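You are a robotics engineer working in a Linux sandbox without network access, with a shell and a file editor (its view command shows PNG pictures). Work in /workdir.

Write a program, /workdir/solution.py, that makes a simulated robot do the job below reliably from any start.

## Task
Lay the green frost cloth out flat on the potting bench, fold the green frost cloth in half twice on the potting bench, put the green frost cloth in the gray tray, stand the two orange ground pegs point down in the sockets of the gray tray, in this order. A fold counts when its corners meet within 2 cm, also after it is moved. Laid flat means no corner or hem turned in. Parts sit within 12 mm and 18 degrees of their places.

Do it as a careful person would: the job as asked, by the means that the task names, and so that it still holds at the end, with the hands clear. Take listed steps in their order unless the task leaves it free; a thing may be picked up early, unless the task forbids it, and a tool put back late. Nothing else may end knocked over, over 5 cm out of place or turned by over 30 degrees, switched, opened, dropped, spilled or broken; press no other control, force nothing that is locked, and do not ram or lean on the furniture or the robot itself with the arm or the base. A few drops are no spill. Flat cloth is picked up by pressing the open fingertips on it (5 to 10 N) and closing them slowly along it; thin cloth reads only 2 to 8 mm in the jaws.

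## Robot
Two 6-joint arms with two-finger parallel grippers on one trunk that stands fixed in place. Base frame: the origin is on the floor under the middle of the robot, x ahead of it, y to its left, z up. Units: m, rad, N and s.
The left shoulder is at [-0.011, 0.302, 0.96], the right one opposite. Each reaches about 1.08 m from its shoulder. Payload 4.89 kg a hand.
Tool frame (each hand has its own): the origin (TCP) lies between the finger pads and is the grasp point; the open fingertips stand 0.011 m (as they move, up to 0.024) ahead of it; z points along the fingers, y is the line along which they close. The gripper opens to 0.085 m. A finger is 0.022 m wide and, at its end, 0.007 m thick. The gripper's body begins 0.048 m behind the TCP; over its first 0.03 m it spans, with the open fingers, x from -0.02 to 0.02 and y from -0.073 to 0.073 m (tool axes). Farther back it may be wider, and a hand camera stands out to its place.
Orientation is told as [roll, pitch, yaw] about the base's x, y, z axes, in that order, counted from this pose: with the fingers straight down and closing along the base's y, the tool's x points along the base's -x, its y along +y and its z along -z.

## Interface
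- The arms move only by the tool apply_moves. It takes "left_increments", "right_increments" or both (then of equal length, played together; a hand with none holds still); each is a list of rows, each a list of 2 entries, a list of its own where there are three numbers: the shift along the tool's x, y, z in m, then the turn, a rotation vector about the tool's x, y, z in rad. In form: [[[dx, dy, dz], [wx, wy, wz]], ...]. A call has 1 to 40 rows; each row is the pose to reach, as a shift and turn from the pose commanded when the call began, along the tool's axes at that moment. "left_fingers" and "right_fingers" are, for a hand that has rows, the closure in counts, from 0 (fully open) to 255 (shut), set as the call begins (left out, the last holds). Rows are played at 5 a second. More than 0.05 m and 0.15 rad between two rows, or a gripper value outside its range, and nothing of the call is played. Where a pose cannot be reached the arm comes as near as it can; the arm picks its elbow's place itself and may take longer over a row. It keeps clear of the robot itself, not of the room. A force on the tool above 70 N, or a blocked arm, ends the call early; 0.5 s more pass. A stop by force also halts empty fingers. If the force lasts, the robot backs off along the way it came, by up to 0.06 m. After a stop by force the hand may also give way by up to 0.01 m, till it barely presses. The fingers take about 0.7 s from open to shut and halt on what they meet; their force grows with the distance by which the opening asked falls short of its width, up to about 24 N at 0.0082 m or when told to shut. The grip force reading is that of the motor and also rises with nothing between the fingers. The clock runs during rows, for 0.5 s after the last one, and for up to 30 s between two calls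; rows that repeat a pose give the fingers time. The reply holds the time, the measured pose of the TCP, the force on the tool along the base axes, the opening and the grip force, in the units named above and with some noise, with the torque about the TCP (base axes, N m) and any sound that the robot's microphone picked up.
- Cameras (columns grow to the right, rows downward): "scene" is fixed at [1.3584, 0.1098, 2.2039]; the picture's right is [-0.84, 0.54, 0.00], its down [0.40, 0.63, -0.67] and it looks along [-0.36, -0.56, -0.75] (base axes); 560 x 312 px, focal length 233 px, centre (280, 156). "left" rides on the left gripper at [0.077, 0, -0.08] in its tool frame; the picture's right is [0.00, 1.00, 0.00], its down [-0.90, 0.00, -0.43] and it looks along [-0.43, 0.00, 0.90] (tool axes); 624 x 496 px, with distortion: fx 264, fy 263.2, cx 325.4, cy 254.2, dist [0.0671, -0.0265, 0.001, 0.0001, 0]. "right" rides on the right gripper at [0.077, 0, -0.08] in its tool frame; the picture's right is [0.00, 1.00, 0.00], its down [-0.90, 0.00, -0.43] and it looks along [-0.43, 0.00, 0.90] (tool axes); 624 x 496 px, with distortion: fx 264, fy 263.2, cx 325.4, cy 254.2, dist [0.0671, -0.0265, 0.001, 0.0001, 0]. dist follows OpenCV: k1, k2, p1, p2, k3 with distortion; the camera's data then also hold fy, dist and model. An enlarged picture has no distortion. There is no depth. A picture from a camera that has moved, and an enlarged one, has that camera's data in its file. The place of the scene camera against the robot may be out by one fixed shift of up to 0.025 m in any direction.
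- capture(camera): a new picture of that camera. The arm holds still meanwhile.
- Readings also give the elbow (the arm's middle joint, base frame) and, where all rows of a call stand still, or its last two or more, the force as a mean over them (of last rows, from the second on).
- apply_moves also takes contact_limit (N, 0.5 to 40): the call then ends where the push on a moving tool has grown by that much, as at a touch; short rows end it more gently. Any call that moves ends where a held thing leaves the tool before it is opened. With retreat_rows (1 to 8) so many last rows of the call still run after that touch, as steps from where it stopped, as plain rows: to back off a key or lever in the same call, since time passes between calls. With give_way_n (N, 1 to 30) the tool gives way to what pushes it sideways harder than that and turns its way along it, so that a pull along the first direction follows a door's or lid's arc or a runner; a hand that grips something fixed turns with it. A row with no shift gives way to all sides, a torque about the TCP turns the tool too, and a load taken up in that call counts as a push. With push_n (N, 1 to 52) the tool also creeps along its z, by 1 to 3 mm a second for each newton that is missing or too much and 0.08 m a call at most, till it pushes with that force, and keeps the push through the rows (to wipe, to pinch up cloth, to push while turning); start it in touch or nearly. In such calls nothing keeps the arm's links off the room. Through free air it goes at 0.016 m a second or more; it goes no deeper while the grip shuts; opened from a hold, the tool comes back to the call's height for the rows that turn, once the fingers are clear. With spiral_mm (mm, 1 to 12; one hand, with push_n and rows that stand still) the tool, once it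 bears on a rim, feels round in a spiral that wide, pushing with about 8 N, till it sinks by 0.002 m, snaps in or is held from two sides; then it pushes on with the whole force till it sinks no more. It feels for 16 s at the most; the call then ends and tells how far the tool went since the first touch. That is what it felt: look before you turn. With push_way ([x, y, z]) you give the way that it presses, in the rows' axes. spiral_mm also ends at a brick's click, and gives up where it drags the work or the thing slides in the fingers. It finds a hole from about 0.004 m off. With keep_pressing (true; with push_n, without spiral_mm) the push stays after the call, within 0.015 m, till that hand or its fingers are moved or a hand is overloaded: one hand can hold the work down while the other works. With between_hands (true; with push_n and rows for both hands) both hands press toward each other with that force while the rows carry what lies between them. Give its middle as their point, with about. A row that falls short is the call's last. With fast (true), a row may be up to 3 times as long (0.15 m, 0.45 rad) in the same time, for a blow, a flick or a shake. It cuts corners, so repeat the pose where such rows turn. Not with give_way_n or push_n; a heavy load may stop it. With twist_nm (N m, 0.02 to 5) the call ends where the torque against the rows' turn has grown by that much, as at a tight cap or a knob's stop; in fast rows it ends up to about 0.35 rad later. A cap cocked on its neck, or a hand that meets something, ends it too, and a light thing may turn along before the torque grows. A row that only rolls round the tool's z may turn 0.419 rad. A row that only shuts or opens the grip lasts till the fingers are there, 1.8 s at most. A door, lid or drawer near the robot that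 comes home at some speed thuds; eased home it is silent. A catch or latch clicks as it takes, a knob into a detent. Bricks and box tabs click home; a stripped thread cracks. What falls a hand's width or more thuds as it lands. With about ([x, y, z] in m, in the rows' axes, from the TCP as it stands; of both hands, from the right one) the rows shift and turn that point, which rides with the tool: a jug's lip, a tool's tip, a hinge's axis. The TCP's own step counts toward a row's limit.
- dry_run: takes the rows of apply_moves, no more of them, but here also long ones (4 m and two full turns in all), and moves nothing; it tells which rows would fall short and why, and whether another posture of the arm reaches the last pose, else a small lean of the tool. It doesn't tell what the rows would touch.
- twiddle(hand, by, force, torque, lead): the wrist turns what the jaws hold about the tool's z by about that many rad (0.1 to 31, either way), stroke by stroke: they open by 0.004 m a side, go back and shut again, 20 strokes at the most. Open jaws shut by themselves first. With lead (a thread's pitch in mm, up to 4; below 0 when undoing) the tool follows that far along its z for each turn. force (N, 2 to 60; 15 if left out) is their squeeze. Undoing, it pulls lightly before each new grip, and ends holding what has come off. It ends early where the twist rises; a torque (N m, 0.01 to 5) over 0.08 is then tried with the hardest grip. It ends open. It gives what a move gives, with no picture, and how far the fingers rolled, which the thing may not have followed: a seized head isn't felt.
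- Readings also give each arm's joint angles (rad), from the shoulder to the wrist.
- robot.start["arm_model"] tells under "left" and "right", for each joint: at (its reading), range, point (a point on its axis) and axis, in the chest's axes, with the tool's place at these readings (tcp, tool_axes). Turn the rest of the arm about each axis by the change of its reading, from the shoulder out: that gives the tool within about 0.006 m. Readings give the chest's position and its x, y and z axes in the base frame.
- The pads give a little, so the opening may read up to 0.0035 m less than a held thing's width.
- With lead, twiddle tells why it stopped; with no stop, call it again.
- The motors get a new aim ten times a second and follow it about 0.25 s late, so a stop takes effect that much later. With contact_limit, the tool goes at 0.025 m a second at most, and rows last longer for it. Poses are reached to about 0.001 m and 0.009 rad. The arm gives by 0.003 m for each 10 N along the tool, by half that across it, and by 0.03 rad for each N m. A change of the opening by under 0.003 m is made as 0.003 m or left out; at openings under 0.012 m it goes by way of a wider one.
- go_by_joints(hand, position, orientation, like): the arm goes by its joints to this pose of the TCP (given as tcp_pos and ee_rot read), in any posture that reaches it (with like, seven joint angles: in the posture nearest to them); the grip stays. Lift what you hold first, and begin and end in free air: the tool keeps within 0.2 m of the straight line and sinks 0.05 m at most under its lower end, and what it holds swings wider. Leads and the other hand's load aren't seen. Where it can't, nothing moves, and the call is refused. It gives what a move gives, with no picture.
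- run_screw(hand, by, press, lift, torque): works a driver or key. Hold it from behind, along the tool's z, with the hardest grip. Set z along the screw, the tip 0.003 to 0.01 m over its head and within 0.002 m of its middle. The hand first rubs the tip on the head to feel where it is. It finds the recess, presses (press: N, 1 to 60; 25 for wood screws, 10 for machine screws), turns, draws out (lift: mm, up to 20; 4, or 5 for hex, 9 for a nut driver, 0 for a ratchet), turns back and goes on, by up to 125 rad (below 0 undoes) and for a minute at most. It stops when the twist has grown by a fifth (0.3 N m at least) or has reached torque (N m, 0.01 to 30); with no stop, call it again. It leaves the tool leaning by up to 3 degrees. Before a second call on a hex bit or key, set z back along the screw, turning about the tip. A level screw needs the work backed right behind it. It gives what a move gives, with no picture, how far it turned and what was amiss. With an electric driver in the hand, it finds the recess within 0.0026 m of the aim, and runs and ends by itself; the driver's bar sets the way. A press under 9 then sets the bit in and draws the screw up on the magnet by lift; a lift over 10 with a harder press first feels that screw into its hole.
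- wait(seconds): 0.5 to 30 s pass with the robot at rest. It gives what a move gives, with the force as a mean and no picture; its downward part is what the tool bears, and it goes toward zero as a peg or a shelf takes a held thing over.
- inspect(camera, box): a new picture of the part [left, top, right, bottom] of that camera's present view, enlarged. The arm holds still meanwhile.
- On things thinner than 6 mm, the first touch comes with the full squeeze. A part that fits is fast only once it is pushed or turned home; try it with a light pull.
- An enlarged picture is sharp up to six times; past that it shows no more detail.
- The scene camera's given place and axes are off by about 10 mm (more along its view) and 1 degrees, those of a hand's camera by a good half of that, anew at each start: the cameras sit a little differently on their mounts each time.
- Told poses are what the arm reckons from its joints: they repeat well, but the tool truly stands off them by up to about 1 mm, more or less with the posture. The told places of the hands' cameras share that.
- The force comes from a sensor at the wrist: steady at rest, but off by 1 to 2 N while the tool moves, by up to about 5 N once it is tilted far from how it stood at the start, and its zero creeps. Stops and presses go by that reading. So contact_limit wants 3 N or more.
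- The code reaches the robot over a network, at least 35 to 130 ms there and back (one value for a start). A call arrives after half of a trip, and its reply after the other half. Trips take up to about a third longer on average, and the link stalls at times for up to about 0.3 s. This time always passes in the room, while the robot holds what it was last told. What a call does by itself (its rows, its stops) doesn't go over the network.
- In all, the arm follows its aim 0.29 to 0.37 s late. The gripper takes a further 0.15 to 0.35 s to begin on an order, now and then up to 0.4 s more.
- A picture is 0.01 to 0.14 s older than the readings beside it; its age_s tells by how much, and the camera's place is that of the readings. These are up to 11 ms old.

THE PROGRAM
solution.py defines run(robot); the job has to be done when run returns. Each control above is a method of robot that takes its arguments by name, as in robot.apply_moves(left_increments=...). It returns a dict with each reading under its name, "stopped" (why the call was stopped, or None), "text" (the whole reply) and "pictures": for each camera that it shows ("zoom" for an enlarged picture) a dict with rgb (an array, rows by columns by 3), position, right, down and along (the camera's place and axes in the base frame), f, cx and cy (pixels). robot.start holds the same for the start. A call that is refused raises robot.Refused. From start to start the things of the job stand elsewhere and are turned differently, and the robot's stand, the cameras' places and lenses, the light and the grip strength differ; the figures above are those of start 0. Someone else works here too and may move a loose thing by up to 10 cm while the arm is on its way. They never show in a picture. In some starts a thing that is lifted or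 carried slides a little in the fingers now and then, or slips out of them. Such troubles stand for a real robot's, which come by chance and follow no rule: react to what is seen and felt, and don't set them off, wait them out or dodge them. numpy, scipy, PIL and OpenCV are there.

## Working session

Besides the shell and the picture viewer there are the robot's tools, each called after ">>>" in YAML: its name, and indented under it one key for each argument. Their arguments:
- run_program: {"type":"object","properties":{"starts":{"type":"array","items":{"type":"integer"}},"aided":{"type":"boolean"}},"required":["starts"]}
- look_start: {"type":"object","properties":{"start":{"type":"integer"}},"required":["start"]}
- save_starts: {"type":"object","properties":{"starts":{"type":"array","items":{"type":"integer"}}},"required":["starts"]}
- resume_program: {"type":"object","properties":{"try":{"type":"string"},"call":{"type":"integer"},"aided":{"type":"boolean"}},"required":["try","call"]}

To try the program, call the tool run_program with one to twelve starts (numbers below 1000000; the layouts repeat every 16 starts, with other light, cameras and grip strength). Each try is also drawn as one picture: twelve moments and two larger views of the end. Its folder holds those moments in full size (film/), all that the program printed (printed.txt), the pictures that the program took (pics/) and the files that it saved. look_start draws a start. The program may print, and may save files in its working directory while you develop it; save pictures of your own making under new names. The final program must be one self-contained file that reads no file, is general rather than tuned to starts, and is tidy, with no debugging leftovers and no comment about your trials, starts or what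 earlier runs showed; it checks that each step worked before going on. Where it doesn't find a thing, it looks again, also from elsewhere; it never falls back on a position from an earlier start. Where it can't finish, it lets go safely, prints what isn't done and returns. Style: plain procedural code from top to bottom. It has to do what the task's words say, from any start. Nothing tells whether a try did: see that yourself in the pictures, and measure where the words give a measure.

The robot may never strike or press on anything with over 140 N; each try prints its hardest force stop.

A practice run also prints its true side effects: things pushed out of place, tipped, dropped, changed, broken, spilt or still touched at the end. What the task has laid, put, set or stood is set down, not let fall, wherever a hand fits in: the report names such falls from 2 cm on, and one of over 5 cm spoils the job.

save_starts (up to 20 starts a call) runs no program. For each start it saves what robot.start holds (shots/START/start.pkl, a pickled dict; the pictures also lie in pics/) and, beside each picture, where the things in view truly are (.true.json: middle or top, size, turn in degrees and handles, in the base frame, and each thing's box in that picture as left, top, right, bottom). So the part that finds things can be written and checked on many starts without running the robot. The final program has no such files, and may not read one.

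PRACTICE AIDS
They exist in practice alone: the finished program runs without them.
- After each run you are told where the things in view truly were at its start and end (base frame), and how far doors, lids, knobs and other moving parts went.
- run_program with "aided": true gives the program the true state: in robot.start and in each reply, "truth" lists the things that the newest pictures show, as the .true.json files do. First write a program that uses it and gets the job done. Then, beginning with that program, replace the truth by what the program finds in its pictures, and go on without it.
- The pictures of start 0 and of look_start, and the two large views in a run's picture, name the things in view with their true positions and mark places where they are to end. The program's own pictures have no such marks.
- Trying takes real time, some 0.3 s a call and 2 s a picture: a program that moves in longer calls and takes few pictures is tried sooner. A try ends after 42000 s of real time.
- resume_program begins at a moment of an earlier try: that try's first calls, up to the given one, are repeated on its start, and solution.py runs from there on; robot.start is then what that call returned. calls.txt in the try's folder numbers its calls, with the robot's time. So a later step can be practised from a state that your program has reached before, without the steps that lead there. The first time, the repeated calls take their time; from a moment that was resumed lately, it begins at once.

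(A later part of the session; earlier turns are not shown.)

```bash
cd /workdir; ls dev; wc -l dev/*.py
```

```text
cal
cal.py
core.py
dbg.py
e1.py
e10.py
e2.py
e3.py
e4.py
e5.py
e6.py
e7.py
e8.py
e9.py
exp.txt
flat.py
fold.py
geo.py
kin.py
l.sh
left.png
lib0.py
lib1.py
m.png
mk.sh
montage.py
pegs.py
right.png
scene.png
show.py
t1.py
t2.py
t3.py
t4.py
t5.py
v.sh
x1.py
x10.py
x11.py
x12.py
x13.py
x14.py
x15.py
x16.py
x17.py
x18.py
x19.py
x2.py
x3.py
x4.py
x5.py
x6.py
x7.py
x8.py
x9.py
    56 dev/cal.py
   590 dev/core.py
    71 dev/dbg.py
    23 dev/e1.py
    14 dev/e10.py
    14 dev/e2.py
    23 dev/e3.py
    32 dev/e4.py
    39 dev/e5.py
    24 dev/e6.py
    10 dev/e7.py
    33 dev/e8.py
    13 dev/e9.py
   229 dev/flat.py
    68 dev/fold.py
    18 dev/geo.py
    30 dev/kin.py
    78 dev/lib0.py
   158 dev/lib1.py
    17 dev/montage.py
   113 dev/pegs.py
     9 dev/show.py
    16 dev/t1.py
    32 dev/t2.py
    14 dev/t3.py
    15 dev/t4.py
    12 dev/t5.py
    24 dev/x1.py
     2 dev/x10.py
     2 dev/x11.py
    49 dev/x12.py
    17 dev/x13.py
    12 dev/x14.py
    21 dev/x15.py
    20 dev/x16.py
    26 dev/x17.py
    34 dev/x18.py
    17 dev/x19.py
    48 dev/x2.py
    28 dev/x3.py
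    38 dev/x4.py
    33 dev/x5.py
    18 dev/x6.py
    18 dev/x7.py
    25 dev/x8.py
    14 dev/x9.py
  2197 total
```

```bash
cd /workdir; cat dev/core.py
```

```text
from types import SimpleNamespace

import cv2
import numpy as np
from scipy.ndimage import gaussian_filter1d, maximum_filter1d
from scipy.optimize import least_squares
from scipy.spatial.distance import cdist
from scipy.spatial.transform import Rotation

HANDS = ("left", "right")
DOWN = np.diag([-1.0, 1.0, -1.0])
SHORT, LONG = 0.37, 0.45
EDGE = -0.264
TIP = 0.024
RIM = 0.063
SOCKET = (-0.157, 0.06)
FINGERS_ROW = 318
S = SimpleNamespace()


class Unfinished(Exception):
    """A step could not be done."""


# ---------------------------------------------------------------- geometry

def unit(v):
    return np.asarray(v, float) / np.linalg.norm(v)


def heading(v):
    return np.arctan2(v[1], v[0])


def along(angle):
    return np.array([np.cos(angle), np.sin(angle)])


def wrap(angle):
    return (angle + np.pi) % (2 * np.pi) - np.pi


def cross(a, b):
    return a[..., 0] * b[..., 1] - a[..., 1] * b[..., 0]


def to_bench(point):
    return S.axes.T @ (np.asarray(point) - S.origin)


def set_frame(origin, yaw):
    """Work in the frame with this origin and yaw from now on."""
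    S.origin, S.axes = np.array(origin, float), Rotation.from_euler("z", yaw).as_matrix()
    S.shoulder = {h: to_bench(np.add(S.robot.start["chest position"], S.robot.start["arm_model"][h]["point"][0]))
                  for h in HANDS}
    S.aim, S.told = {}, {h: tool(h) for h in HANDS}
    for hand in HANDS:
        place, axes = tool(hand)
        S.aim[hand] = np.array([*place, heading(axes[:, 1]) - np.pi / 2, 0.0, 0.0])
        S.aim[hand][3] = wrap(S.aim[hand][3])


def tool(hand):
    axes = Rotation.from_euler("xyz", S.now[hand + "_ee_rot"]).as_matrix() @ DOWN
    return to_bench(S.now[hand + "_tcp_pos"]), S.axes.T @ axes


def attitude(yaw=0.0, tilt=0.0, roll=0.0):
    return Rotation.from_euler("xyz", [roll, -tilt, yaw]).as_matrix() @ DOWN


def arm_span(hand, place, axes):
    """How far upper arm and forearm must stretch for a tool pose, and the arm's bearing."""
    wrist = place - 0.242 * axes[:, 2] - S.shoulder[hand]
    offset = -0.134 if hand == "left" else 0.134
    bearing = heading(wrist) - np.arcsin(np.clip(offset / np.hypot(*wrist[:2]), -1, 1))
    side = np.array([*along(bearing + np.pi / 2), 0])
    return np.linalg.norm(wrist - offset * side - 0.1 * unit(np.cross(axes[:, 2], side))), bearing


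def bearing_to(hand, spot):
    return arm_span(hand, np.array([*spot[:2], 0.0]), DOWN)[1]


def reaching(hand, pose):
    """The tool's axes for a pose, leaning outward or inward as far as the arm's length demands."""
    side = np.array([*along(bearing_to(hand, pose) + np.pi / 2), 0])
    upright, best = attitude(*pose[3:]), None
    outward = arm_span(hand, pose[:3], upright)[0] > 0.5
    for lean in np.arange(0, 1.6, 0.02) if outward else np.arange(0, -0.9, -0.02):
        axes = Rotation.from_rotvec(-lean * side).as_matrix() @ upright
        span = arm_span(hand, pose[:3], axes)[0]
        excess = span - 0.805 if outward else 0.2 - span
        if best is None or excess < best[0]:
            best = excess, axes
        if excess < 0:
            break
    return best[1]


def skeleton(hand, place, axes):
    """Points along the middle of an arm's links for a tool pose."""
    span, bearing = arm_span(hand, place, axes)
    side = np.array([*along(bearing + np.pi / 2), 0])
    base, offset, centre = S.shoulder[hand], (-0.134 if hand == "left" else 0.134) * side, place - 0.242 * axes[:, 2]
    wrist = centre - 0.1 * unit(np.cross(axes[:, 2], side))
    way, run = unit(wrist - offset - base), min(0.425, (span ** 2 + 0.425 ** 2 - 0.392 ** 2) / (2 * span))
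    elbow = base + run * way + np.sqrt(0.425 ** 2 - run ** 2) * np.cross(way, side)
    joints = [base, base + offset, elbow + offset, elbow, wrist - offset, wrist, centre, place + axes @ [0.03, 0, -0.07]]
    return np.concatenate([np.linspace(a, b, 10) for a, b in zip(joints, joints[1:])])


def clearance(poses):
    """The least distance between the two arms' links, with the hands at these poses or else where they are."""
    left, right = (skeleton(h, pose[:3], reaching(h, pose)) for h in HANDS for pose in [np.array(poses.get(h, S.aim[h]))])
    return cdist(left, right).min()


def within_reach(hand, pose):
    """Whether a hand can take a pose just as it is given."""
    span, bearing = arm_span(hand, np.array(pose[:3]), attitude(*pose[3:]))
    return 0.21 < span < 0.805 and abs(pose[3] - bearing) < 2.8


def farthest(hand, y, z):
    """How far over the bench a hand gets along a line."""
    for x in np.arange(0.2, EDGE, -0.01):
        pose = np.array([x, y, z, 0, 0, 0])
        if arm_span(hand, pose[:3], reaching(hand, pose))[0] < 0.806:
            break
    return x


# ------------------------------------------------------------------ motion

def act(name, **args):
    reply = getattr(S.robot, name)(**args)
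    if "left_tcp_pos" in reply:
        S.now = reply
    return reply


def move(step=0.045, fingers=None, settle=0, pressed=False, options=None, **ways):
    """Lead hands through poses (x, y, z, yaw, tilt, roll); what is None or left out stays. True if undisturbed."""
    rows = {h: [S.told[h] if pressed else tool(h)] for h in ways}
    for leg in zip(*ways.values()):
        ends = {h: np.array([old if new is None else new for old, new in zip(S.aim[h], [*pose] + [None] * 6)])
                for h, pose in zip(ways, leg)}
        count = max(max(np.linalg.norm((ends[h] - S.aim[h])[:3]) / step, np.linalg.norm((ends[h] - S.aim[h])[3:]) / 0.13)
                    for h in ways)
        for share in np.linspace(0, 1, int(count) + 2)[1:]:
            poses = {h: S.aim[h] + share * (ends[h] - S.aim[h]) for h in ways}
            gaps = {h: (poses[h][:3] - rows[h][-1][0],
                        Rotation.from_matrix(rows[h][-1][1].T @ reaching(h, poses[h])).as_rotvec()) for h in ways}
            parts = 1 + int(max(max(np.linalg.norm(shift) / 0.048, np.linalg.norm(turn) / 0.14)
                                for shift, turn in gaps.values()))
            for hand, (shift, turn) in gaps.items():
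                for _ in range(parts):
                    place, axes = rows[hand][-1]
                    rows[hand].append((place + shift / parts, axes @ Rotation.from_rotvec(turn / parts).as_matrix()))
        S.aim.update(ends)
    rows = {h: way + way[-1:] * settle for h, way in rows.items()}
    for first in range(0, len(next(iter(rows.values()))) - 1, 39):
        args = dict(options or {})
        for hand, way in rows.items():
            place, axes = way[first]
            args[hand + "_increments"] = [[(axes.T @ (p - place)).tolist(),
                                           Rotation.from_matrix(axes.T @ a).as_rotvec().tolist()]
                                          for p, a in way[first + 1:first + 40]]
            S.told[hand] = way[:first + 40][-1]
            if fingers is not None:
                args[hand + "_fingers"] = fingers
        stopped = act("apply_moves", **args)["stopped"]
        if stopped or max(np.linalg.norm(tool(h)[0] - S.told[h][0]) for h in ways) > 0.012:
            for hand in ways:
                place, axes = S.told[hand] = tool(hand)
                S.aim[hand][:3] = place
                S.aim[hand][3] += wrap(heading(axes[:, 1]) - np.pi / 2 - S.aim[hand][3])
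            return False
    return True


def can_go(hand, *poses):
    """Whether the robot says that a hand gets through these poses just as they are given."""
    place, axes = tool(hand)
    rows = [[(axes.T @ (pose[:3] - place)).tolist(), Rotation.from_matrix(axes.T @ attitude(*pose[3:])).as_rotvec().tolist()]
            for pose in np.array(poses)]
    return "short" not in S.robot.dry_run(**{hand + "_increments": rows})["text"]


def other(hand):
    return HANDS[hand == "left"]


def parked(hand):
    """A pose for an idle hand, out of the other's way."""
    x, y = S.shoulder[hand][:2]
    spot = (max(x + 0.3, -0.45), max(y + 0.2, 0.3)) if hand == "left" else (max(x + 0.4, -0.25), min(y - 0.08, -0.6))
    return (*spot, 0.36, 0.0, 0.0, 0.0)


def lift(hand, height):
    """The waypoint straight above a hand that is at least so high."""
    return None, None, max(S.aim[hand][2], height)


def park(hand):
    if np.linalg.norm(S.aim[hand] - parked(hand)) > 0.01:
        move(**{hand: [lift(hand, 0.2), parked(hand)]}, fingers=0)


def grip(hands, fingers, rows=2, **options):
    args = {}
    for hand in hands:
        args[hand + "_increments"] = [[[0, 0, 0], [0, 0, 0]]] * rows
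        args[hand + "_fingers"] = fingers
    act("apply_moves", **args, **options)


def counts(opening):
    return int(round(255 * (1 - opening / 0.0853)))


# ------------------------------------------------------------------ seeing

def camera(picture, fix):
    """Place and axes of the camera in the working frame, with its mount's error taken out."""
    axes = S.axes.T @ np.array([picture["right"], picture["down"], picture["along"]]).T
    return to_bench(picture["position"]) + axes @ fix[:3], axes @ Rotation.from_rotvec(fix[3:]).as_matrix()


def project(picture, fix, points):
    place, axes = camera(picture, fix)
    seen = (points - place) @ axes
    x, y = (np.clip(seen[..., i] / np.maximum(seen[..., 2], 1e-3), -1.5, 1.5) for i in (0, 1))
    k1, k2, p1, p2, k3 = picture.get("dist", np.zeros(5))
    r = x * x + y * y
    radial = 1 + k1 * r + k2 * r ** 2 + k3 * r ** 3
    x, y = x * radial + 2 * p1 * x * y + p2 * (r + 2 * x * x), y * radial + p1 * (r + 2 * y * y) + 2 * p2 * x * y
    return np.stack([picture["cx"] + picture["f"] * x, picture["cy"] + picture.get("fy", picture["f"]) * y], -1)


def top_view(picture, fix, middle, half, height, cell):
    """The picture drawn onto a level square (columns along x, rows along y), and which cells it shows."""
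    ticks = np.arange(-half, half, cell)
    x, y = np.meshgrid(middle[0] + ticks, middle[1] + ticks)
    pixels = project(picture, fix, np.dstack([x, y, np.full_like(x, height)])).astype(np.float32)
    rgb = cv2.remap(np.ascontiguousarray(picture["rgb"]), pixels, None, cv2.INTER_CUBIC)
    shown = (pixels > 1).all(-1) & (pixels < np.array(picture["rgb"].shape[1::-1]) - 2).all(-1)
    return SimpleNamespace(rgb=rgb, shown=shown, pixels=pixels, corner=np.array(middle[:2]) - half, cell=cell, x=x, y=y)


def logs_of(view):
    return np.log(cv2.GaussianBlur(view.rgb.astype(np.float32), (0, 0), 1.0) + 6).transpose(2, 0, 1)


def green_of(view):
    """Cells that are greener than the bench round them, in light or shade."""
    red, green, blue = logs_of(view)
    tint = green - (red + blue) / 2
    ground = np.median(np.append(tint[view.shown & (tint < 0.12)], 0.02))
    mask = ((tint > ground + 0.075) & (green > red - 0.05) & view.shown).astype(np.uint8)
    return cv2.morphologyEx(cv2.medianBlur(mask, 3), cv2.MORPH_CLOSE, np.ones((3, 3)))


def outline_of(view, mask):
    """The largest patch's border, counterclockwise, a point every millimetre; None without one."""
    borders = cv2.findContours(mask, cv2.RETR_EXTERNAL, cv2.CHAIN_APPROX_NONE)[0]
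    border = max(borders, key=cv2.contourArea, default=None)
    if border is None or cv2.contourArea(border) * view.cell ** 2 < 0.0004:
        return None
    line = gaussian_filter1d(border[:, 0] * view.cell + view.corner, 1.0, axis=0, mode="wrap")
    line = line if cross(line, np.roll(line, -1, 0)).sum() > 0 else line[::-1]
    length = np.concatenate([[0], np.cumsum(np.linalg.norm(np.diff(line, axis=0), axis=1))])
    return np.stack([np.interp(np.arange(0, length[-1], 0.001), length, line[:, i]) for i in (0, 1)], 1)


def straight_run(line):
    """How many millimetres of a line run straight from its start."""
    for length in range(10, min(len(line) // 2, 600), 5):
        if np.abs(cross(line[:length] - line[0], unit(line[length] - line[0]))).max() > 0.0012 + 0.000025 * length:
            break
    return length


def corners_of(line):
    """The outline's points that may be corners of the cloth, with their inward direction and a merit."""
    back, ahead = line - np.roll(line, 16, 0), np.roll(line, -16, 0) - line
    turn = np.arctan2(cross(back, ahead), (back * ahead).sum(1))
    found = []
    for index in np.flatnonzero((turn > 0.9) & (turn == maximum_filter1d(turn, 25, mode="wrap"))):
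        onward = np.roll(line, -index, 0)
        sides = onward[4:], onward[::-1][3:]
        a, b = (unit(side[12:20].mean(0) - side[:8].mean(0)) for side in sides)
        angle = np.arctan2(cross(a, b), a @ b)
        if not 0.3 < angle < 2.4:
            continue
        tip = sides[0][:20].mean(0) + a * cross(sides[1][:20].mean(0) - sides[0][:20].mean(0), b) / cross(a, b)
        blunt = np.linalg.norm(line - tip, axis=1).min() * np.tan(angle / 2)
        runs = [straight_run(side) / 1000 for side in sides]
        merit = -abs(angle - 1.55) / 0.25 - max(0, blunt - 0.0012) / 0.001 + np.log(min(*runs, 0.08) / 0.02)
        found.append(SimpleNamespace(place=tip if blunt < 0.003 and angle > 1.1 else line[index], inward=unit(a + b),
                                     index=index, angle=angle, blunt=blunt, runs=runs, merit=merit))
    return found


def orange_of(view):
    red, green, blue = logs_of(view)
    return np.minimum(red - blue, 3 * (red - green)) * view.shown


def pegs_in(view):
    """The orange pegs lying in a view: the middle of each and the way its point shows."""
    orange, found = orange_of(view), []
    for level in (0.6, 0.52, 0.7, 0.45, 0.85, 0.39, 0.33, 0.27, 1.0, 0.22):
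        labels = cv2.connectedComponents((orange > level).astype(np.uint8))[1]
        for label in np.flatnonzero(np.abs(np.bincount(labels.ravel()) * view.cell ** 2 - 0.0018) < 0.0009):
            cells = np.stack([view.x[labels == label], view.y[labels == label]], 1)
            middle = cells.mean(0)
            way = np.linalg.svd(cells - middle, full_matrices=False)[2][0]
            run, side = (cells - middle) @ way, cross(way, cells - middle)
            place = middle + way * (run.max() + run.min()) / 2
            if (0.088 < np.ptp(run) < 0.115 and 0.02 < np.ptp(side) < 0.042
                    and all(np.linalg.norm(place - peg.place) > 0.02 for peg in found)):
                found.append(SimpleNamespace(place=place, way=way * np.sign(run.max() + run.min())))
    return found


def shade_of(view):
    """A function that gives the view's brightness, on a logarithmic scale, at places."""
    shade = np.log(cv2.cvtColor(view.rgb, cv2.COLOR_RGB2GRAY).astype(np.float32) + 10)
    shade = cv2.GaussianBlur(shade, (0, 0), 0.0006 / view.cell)
    return lambda points: cv2.remap(shade, ((points - view.corner) / view.cell).astype(np.float32), None,
                                    cv2.INTER_LINEAR, borderMode=cv2.BORDER_REPLICATE)


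def rings_in(view):
    """Places that look like a socket's mouth in a view drawn at its height, with their merits, the best first."""
    at, grid = shade_of(view), np.dstack([view.x, view.y])
    rings = sum(np.tanh((at(grid + 0.012 * way) - at(grid + 0.0085 * way)) / 0.2)
                for way in along(np.arange(16) * np.pi / 8).T) / 16 * view.shown
    rings = cv2.GaussianBlur(rings.astype(np.float32), (0, 0), 0.0007 / view.cell)
    peaks = (rings == cv2.dilate(rings, np.ones((15, 15)))) & (rings > 0.35)
    return sorted(zip(grid[peaks], rings[peaks]), key=lambda ring: -ring[1])[:25]


def tray_in(view):
    """The tray's middle, yaw and sockets in a view drawn at the height of its rim; None if it does not show."""
    at, rings, best = shade_of(view), rings_in(view), (0.9, None)
    for left, left_merit in rings:
        for right, right_merit in rings:
            if abs(np.linalg.norm(left - right) - 2 * SOCKET[1]) < 0.006:
                across = unit(left - right)
                ahead = np.array([across[1], -across[0]])
                middle = (left + right) / 2 - SOCKET[0] * ahead
                walls = middle + np.array([np.outer(np.linspace(-0.13, 0.0, 30), ahead) + side * 0.122 * across
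                                           for side in (1, -1)])
                rim = np.tanh(np.ptp([at(walls + shift * across) for shift in np.linspace(-0.004, 0.004, 7)], axis=0) / 0.3)
                merit = min(left_merit, right_merit) + rim.mean(1).min()
                if merit > best[0]:
                    best = merit, SimpleNamespace(middle=middle, yaw=heading(ahead), sockets=[left, right], merit=merit)
    return best[1]


def landmarks(picture):
    """Distinct spots on the bench in a picture: their rays in the camera's axes, looks and bearings."""
    place, axes = camera(picture, np.zeros(6))
    view = top_view(picture, np.zeros(6), place, 1.3 * place[2], 0.0, place[2] / 300)
    usable = (cv2.erode(view.shown.astype(np.uint8), np.ones((9, 9))) > 0) & (view.pixels[..., 1] < FINGERS_ROW)
    usable &= (view.x > EDGE) & (view.x < 0.2) & (view.y > -0.75)
    keys, looks = cv2.SIFT_create(2000, contrastThreshold=0.006).detectAndCompute(
        cv2.cvtColor(view.rgb, cv2.COLOR_RGB2GRAY), usable.astype(np.uint8))
    spots = np.array([[*((np.array(k.pt) - 0.25) * view.cell + view.corner), 0] for k in keys]).reshape(-1, 3)
    return SimpleNamespace(spots=spots, rays=(spots - place) @ axes, looks=looks, angles=np.radians([k.angle for k in keys]))


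def mount_error(pictures):
    """The camera's shift and turn on its mount that make the pictures agree, and how many spots bear it out."""
    marks, pairs = [landmarks(p) for p in pictures], []
    for i, a in enumerate(marks):
        for j, b in enumerate(marks[:i]):
            if min(len(a.spots), len(b.spots)) > 1:
                same = np.array([(m.queryIdx, m.trainIdx) for m, n in cv2.BFMatcher().knnMatch(a.looks, b.looks, k=2)
                                 if m.distance < 0.8 * n.distance], int).reshape(-1, 2).T
                same = same[:, (np.linalg.norm(a.spots[same[0]] - b.spots[same[1]], axis=1) < 0.04)
                            & (np.cos(a.angles[same[0]] - b.angles[same[1]]) > 0.9)]
                pairs.append(((i, a.rays[same[0]]), (j, b.rays[same[1]])))

    def misses(fix):
        cameras, gaps = [camera(p, fix) for p in pictures], [0.05 * fix]
        for pair in pairs:
            ends = []
            for index, rays in pair:
                place, rays = cameras[index][0], rays @ cameras[index][1].T
                ends.append(place[:2] - rays[:, :2] * place[2] / rays[:, 2:])
            gaps.append((ends[0] - ends[1]).ravel())
        return np.concatenate(gaps)

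    fix = np.zeros(6)
    for scale in (0.01, 0.003, 0.001, 0.0005):
        fix = least_squares(misses, fix, loss="cauchy", f_scale=scale, x_scale=0.01).x
    return fix, (np.abs(misses(fix)[6:]).reshape(-1, 2).max(1) < 0.001).sum()


def snap(hand):
    return act("capture", camera=hand)["pictures"][hand]


def enlarged(hand, middle, half, height):
    """A sharp picture of a level square, from where the hand stands."""
    lens = dict(S.lens[hand])
    place, axes = tool(hand)
    lens.update(position=S.origin + S.axes @ (place + axes @ S.mount[hand][0]),
                **dict(zip(("right", "down", "along"), (S.axes @ axes @ S.mount[hand][1]).T)))
    pixels = project(lens, S.fix[hand], np.array([[middle[0] + a, middle[1] + b, height]
                                                  for a in (-half, 0, half) for b in (-half, 0, half)]))
    low, high = np.maximum(pixels.min(0), 0), np.minimum(pixels.max(0), [lens["rgb"].shape[1], FINGERS_ROW])
    return act("inspect", camera=hand, box=[int(v) for v in (*low, *high)])["pictures"]["zoom"]


def zoom(hand, middle, half, height=0.002, cell=0.001):
    return top_view(enlarged(hand, middle, half, height), S.fix[hand], middle, half, height, cell)


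def eye_pose(hand, eye, *angles):
    """The pose that puts the hand's camera at a place."""
    return (*(np.array(eye) - attitude(*angles) @ S.mount[hand][0]), *angles, *[0] * (3 - len(angles)))


# ------------------------------------------------------------------ survey

def wake(robot):
    S.robot, S.now = robot, robot.start
    set_frame((0, 0, 0.8), 0.0)
    S.lens = {h: robot.start["pictures"][h] for h in HANDS}
    S.fix = {h: np.zeros(6) for h in HANDS}
    S.mount = {}
    for hand in HANDS:
        (place, axes), (eye, eye_axes) = tool(hand), camera(S.lens[hand], S.fix[hand])
        S.mount[hand] = axes.T @ (eye - place), axes.T @ eye_axes


def find_kit():
    """Take the bench's frame roughly from the two pegs, seen from high above."""
    for ahead, aside, yaw in ((0.5, 0.0, 0.0), (0.6, 0.15, 0.3), (0.42, -0.15, -0.3), (0.65, -0.1, 0.0)):
        move(left=[(ahead, aside + 0.25, 0.47, yaw)], right=[(ahead, aside - 0.3, 0.47, yaw)], fingers=0, settle=1)
        for hand in HANDS:
            pegs = pegs_in(top_view(snap(hand), S.fix[hand], (0.6, 0.0), 0.8, 0.022, 0.002))
            for a in pegs:
                for b in pegs:
                    gap = b.place - a.place
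                    if 0.1 < np.linalg.norm(gap) < 0.18 and a.way @ b.way < -0.9 and cross(a.place, gap) > 0:
                        yaw = heading(gap) - np.pi / 2
                        set_frame((*((a.place + b.place) / 2 + 0.227 * along(yaw)), S.origin[2]), yaw)
                        return
    raise Unfinished("the pegs and the tray were not found")


def survey():
    """Measure the bench's height, the cameras' mounts and the tray, whose middle becomes the frame's origin."""
    find_kit()
    move(left=[(-0.21, 0.2, 0.3, 0.0), (None, None, 0.055)], right=[(-0.05, -0.45, 0.4, 0.0), ()], fingers=255)
    if move(left=[(None, None, -0.02)], step=0.01, options={"contact_limit": 4}):
        raise Unfinished("the bench was not felt")
    S.origin[2] += tool("left")[0][2] - TIP
    S.aim["left"][2] = TIP
    move(left=[(None, None, 0.25)])
    eyes = {"left": (-0.2, 0.06, 0.32), "right": (-0.1, -0.45, 0.32)}
    pictures = {h: [] for h in HANDS}
    for angles in ((1.0, -0.2, 0.0), (0.0, -0.2, 0.4), (0.0, -0.2, -0.4), (-0.9, -0.2, 0.0), (0.0, 0.1, 0.0)):
        move(**{h: [eye_pose(h, eyes[h], *angles)] for h in HANDS}, fingers=0, settle=2)
        for hand in HANDS:
            pictures[hand].append(snap(hand))
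    for hand in HANDS:
        S.fix[hand], support = mount_error(pictures[hand])
        note('fix', hand, (S.fix[hand] * 1000).round(1), support)
    tray = find_tray()
    set_frame(S.origin + S.axes @ [*tray.middle, 0], heading(S.axes[:, 0]) + tray.yaw)


def find_tray():
    for x, y, z, yaw in ((-0.2, 0.0, 0.32, 0.0), (-0.17, 0.06, 0.36, 0.4), (-0.25, -0.05, 0.42, -0.3)):
        move(left=[eye_pose("left", (x, y, z), yaw, 0.0)], fingers=0, settle=1)
        tray = tray_in(zoom("left", (-0.1, 0.0), 0.2, RIM, 0.0007))
        if tray:
            return tray
    raise Unfinished("the tray was not found")


# ------------------------------------------------------------------- cloth

def overview():
    """The cloth's outline, seen by the right hand from above the free part of the bench."""
    eye = np.array([max(-0.2, S.shoulder["right"][0] + 0.45), -0.45, 0.5])
    move(right=[(None, None, max(S.aim["right"][2], 0.15)),
                eye_pose("right", eye, 0.0, np.arctan2(-0.06 - eye[0], eye[2]) - 0.22)], fingers=0, settle=1)
    view = zoom("right", (-0.04, -0.47), 0.36)
    line = outline_of(view, green_of(view))
    shown('over', view, line)
    return line


def roomy(spot, yaw, tilt):
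    """Whether the hand's camera stays clear of the bench, the kit and the things beyond the free part."""
    x, y, z = np.array([*spot, 0]) + attitude(yaw, tilt) @ [0.1, 0, -0.104]
    return z > (0.1 if y > -0.16 else 0.06) and not (x > -0.04 and y < -0.7) and not (x > 0.15 and y > -0.25)


def pinch_attitude(hand, spot, closing, yaw_near=None):
    """Yaw and tilt, with level fingertips, that reach a spot and close as nearly as may be along a direction."""
    bearing, options = bearing_to(hand, spot), []
    for half_turn in (0, np.pi):
        for skew in np.arange(-8, 9) / 10:
            yaw = bearing + wrap(heading(closing) - np.pi / 2 + half_turn + skew - bearing)
            for tilt in np.arange(-8, 4) / 10:
                cost = 2 * abs(skew) + abs(tilt) + 0.15 * abs(yaw - (bearing if yaw_near is None else yaw_near))
                options.append((cost, yaw, tilt))
    for _, yaw, tilt in sorted(options):
        if (abs(yaw - bearing) < 2.8 and roomy(spot, yaw, tilt)
                and arm_span(hand, np.array([*spot, 0.04]), attitude(yaw, tilt))[0] < 0.808):
            return yaw, tilt
    return None


def tips_at(spot, height, yaw, tilt, roll=0.0):
    """The pose that has the shut fingertips at a height over a spot."""
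    return (*(np.array([*spot, height]) - TIP * attitude(yaw, tilt, roll)[:, 2]), yaw, tilt, roll)


def holds(hand):
    return S.now[hand + "_opening"] > 0.001


def rise(hand, heights, **options):
    """Go straight up by these heights, counted from the commanded pose."""
    up = tool(hand)[1][2]
    act("apply_moves", **{hand + "_increments": [[(up * h).tolist(), [0, 0, 0]] for h in heights]}, **options)
    S.aim[hand][:3] = tool(hand)[0]


def pinch(hand, spot, yaw, tilt, opening, roll=0.0, press=0.002, above=0.015):
    """Press the open fingertips on the cloth, close them along it and lift a little."""
    move(**{hand: [tips_at(spot, above, yaw, tilt, roll)]}, fingers=counts(opening), settle=1)
    f0 = S.now[hand + "_force"][2]
    move(**{hand: [tips_at(spot, -0.015, yaw, tilt, roll)]}, step=0.01, options={"contact_limit": 4})
    f1 = S.now[hand + "_force"][2]
    rise(hand, [-press])
    f2, z = S.now[hand + "_force"][2], tool(hand)[0][2]
    rise(hand, [0, 0.008, 0.016], **{hand + "_fingers": 255})
    note('   pinch', hand, 'z %.4f' % z, 'F %.0f %.0f' % (f1 - f0, f2 - f0), S.now[hand + "_opening"], near(hand))
    return holds(hand)


def take_corner(hand, place, inward, deep=0.014, yaw_near=None, press=0.002, slope=0.07):
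    """Pinch a corner or hem: the outer finger lands on the bench beside it, the inner one on the cloth."""
    yaw, tilt = pinch_attitude(hand, place, inward, yaw_near)
    roll = slope * np.sign(along(yaw + np.pi / 2) @ inward)
    return pinch(hand, place + deep * inward, yaw, tilt, 2 * deep + 0.01, roll, press)


def standing(spot, height, opening, yaw, tilt, roll):
    """The pose that has the point between the fingertips over a spot and their lowest edge at a height."""
    axes = attitude(yaw, tilt, roll)
    ahead = TIP - 0.057 + np.sqrt(0.057 ** 2 - (opening / 2 - 0.0063) ** 2)
    drop = 0.011 * abs(axes[2, 0]) + (opening / 2 + 0.007) * abs(axes[2, 1])
    return (*(np.array([*spot, height + drop]) - ahead * axes[:, 2]), yaw, tilt, roll)


def astride(hold, opening, height):
    """The pose with the inner finger on the cloth at the hold's depth and the outer one on the bench."""
    roll = hold.side * min(0.0016 * hold.layers / (opening + 0.007), 0.16)
    return standing(hold.place + (hold.depth - opening / 2) * hold.inward, height, opening, hold.yaw, hold.tilt, roll)


def hold_at(hand, place, inward, layers=1, depth=0.05, yaw_near=None):
    yaw, tilt = pinch_attitude(hand, place, inward, yaw_near)
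    return SimpleNamespace(place=np.array(place[:2]), inward=inward, layers=layers, depth=depth, yaw=yaw, tilt=tilt,
                           side=np.sign(along(yaw + np.pi / 2) @ inward))


def gather(hand, hold, stages=4):
    """Press the open fingertips astride a hem of several layers and sweep it up against the inner finger."""
    wide = hold.depth + 0.008
    move(**{hand: [lift(hand, 0.1), astride(hold, wide, 0.08), astride(hold, wide, 0.015)]}, fingers=counts(wide))
    move(**{hand: [astride(hold, wide, -0.003)]}, step=0.012, settle=1)
    for opening in np.linspace(wide, 0, stages + 1)[1:]:
        move(**{hand: [astride(hold, opening, -0.003)]}, fingers=counts(opening), pressed=True, settle=2)
        note('   F', S.now[hand + "_force"], S.now[hand + "_opening"])
    move(**{hand: [astride(hold, 0.0, 0.012)]}, step=0.012, settle=1)
    return S.now[hand + "_opening"]
```

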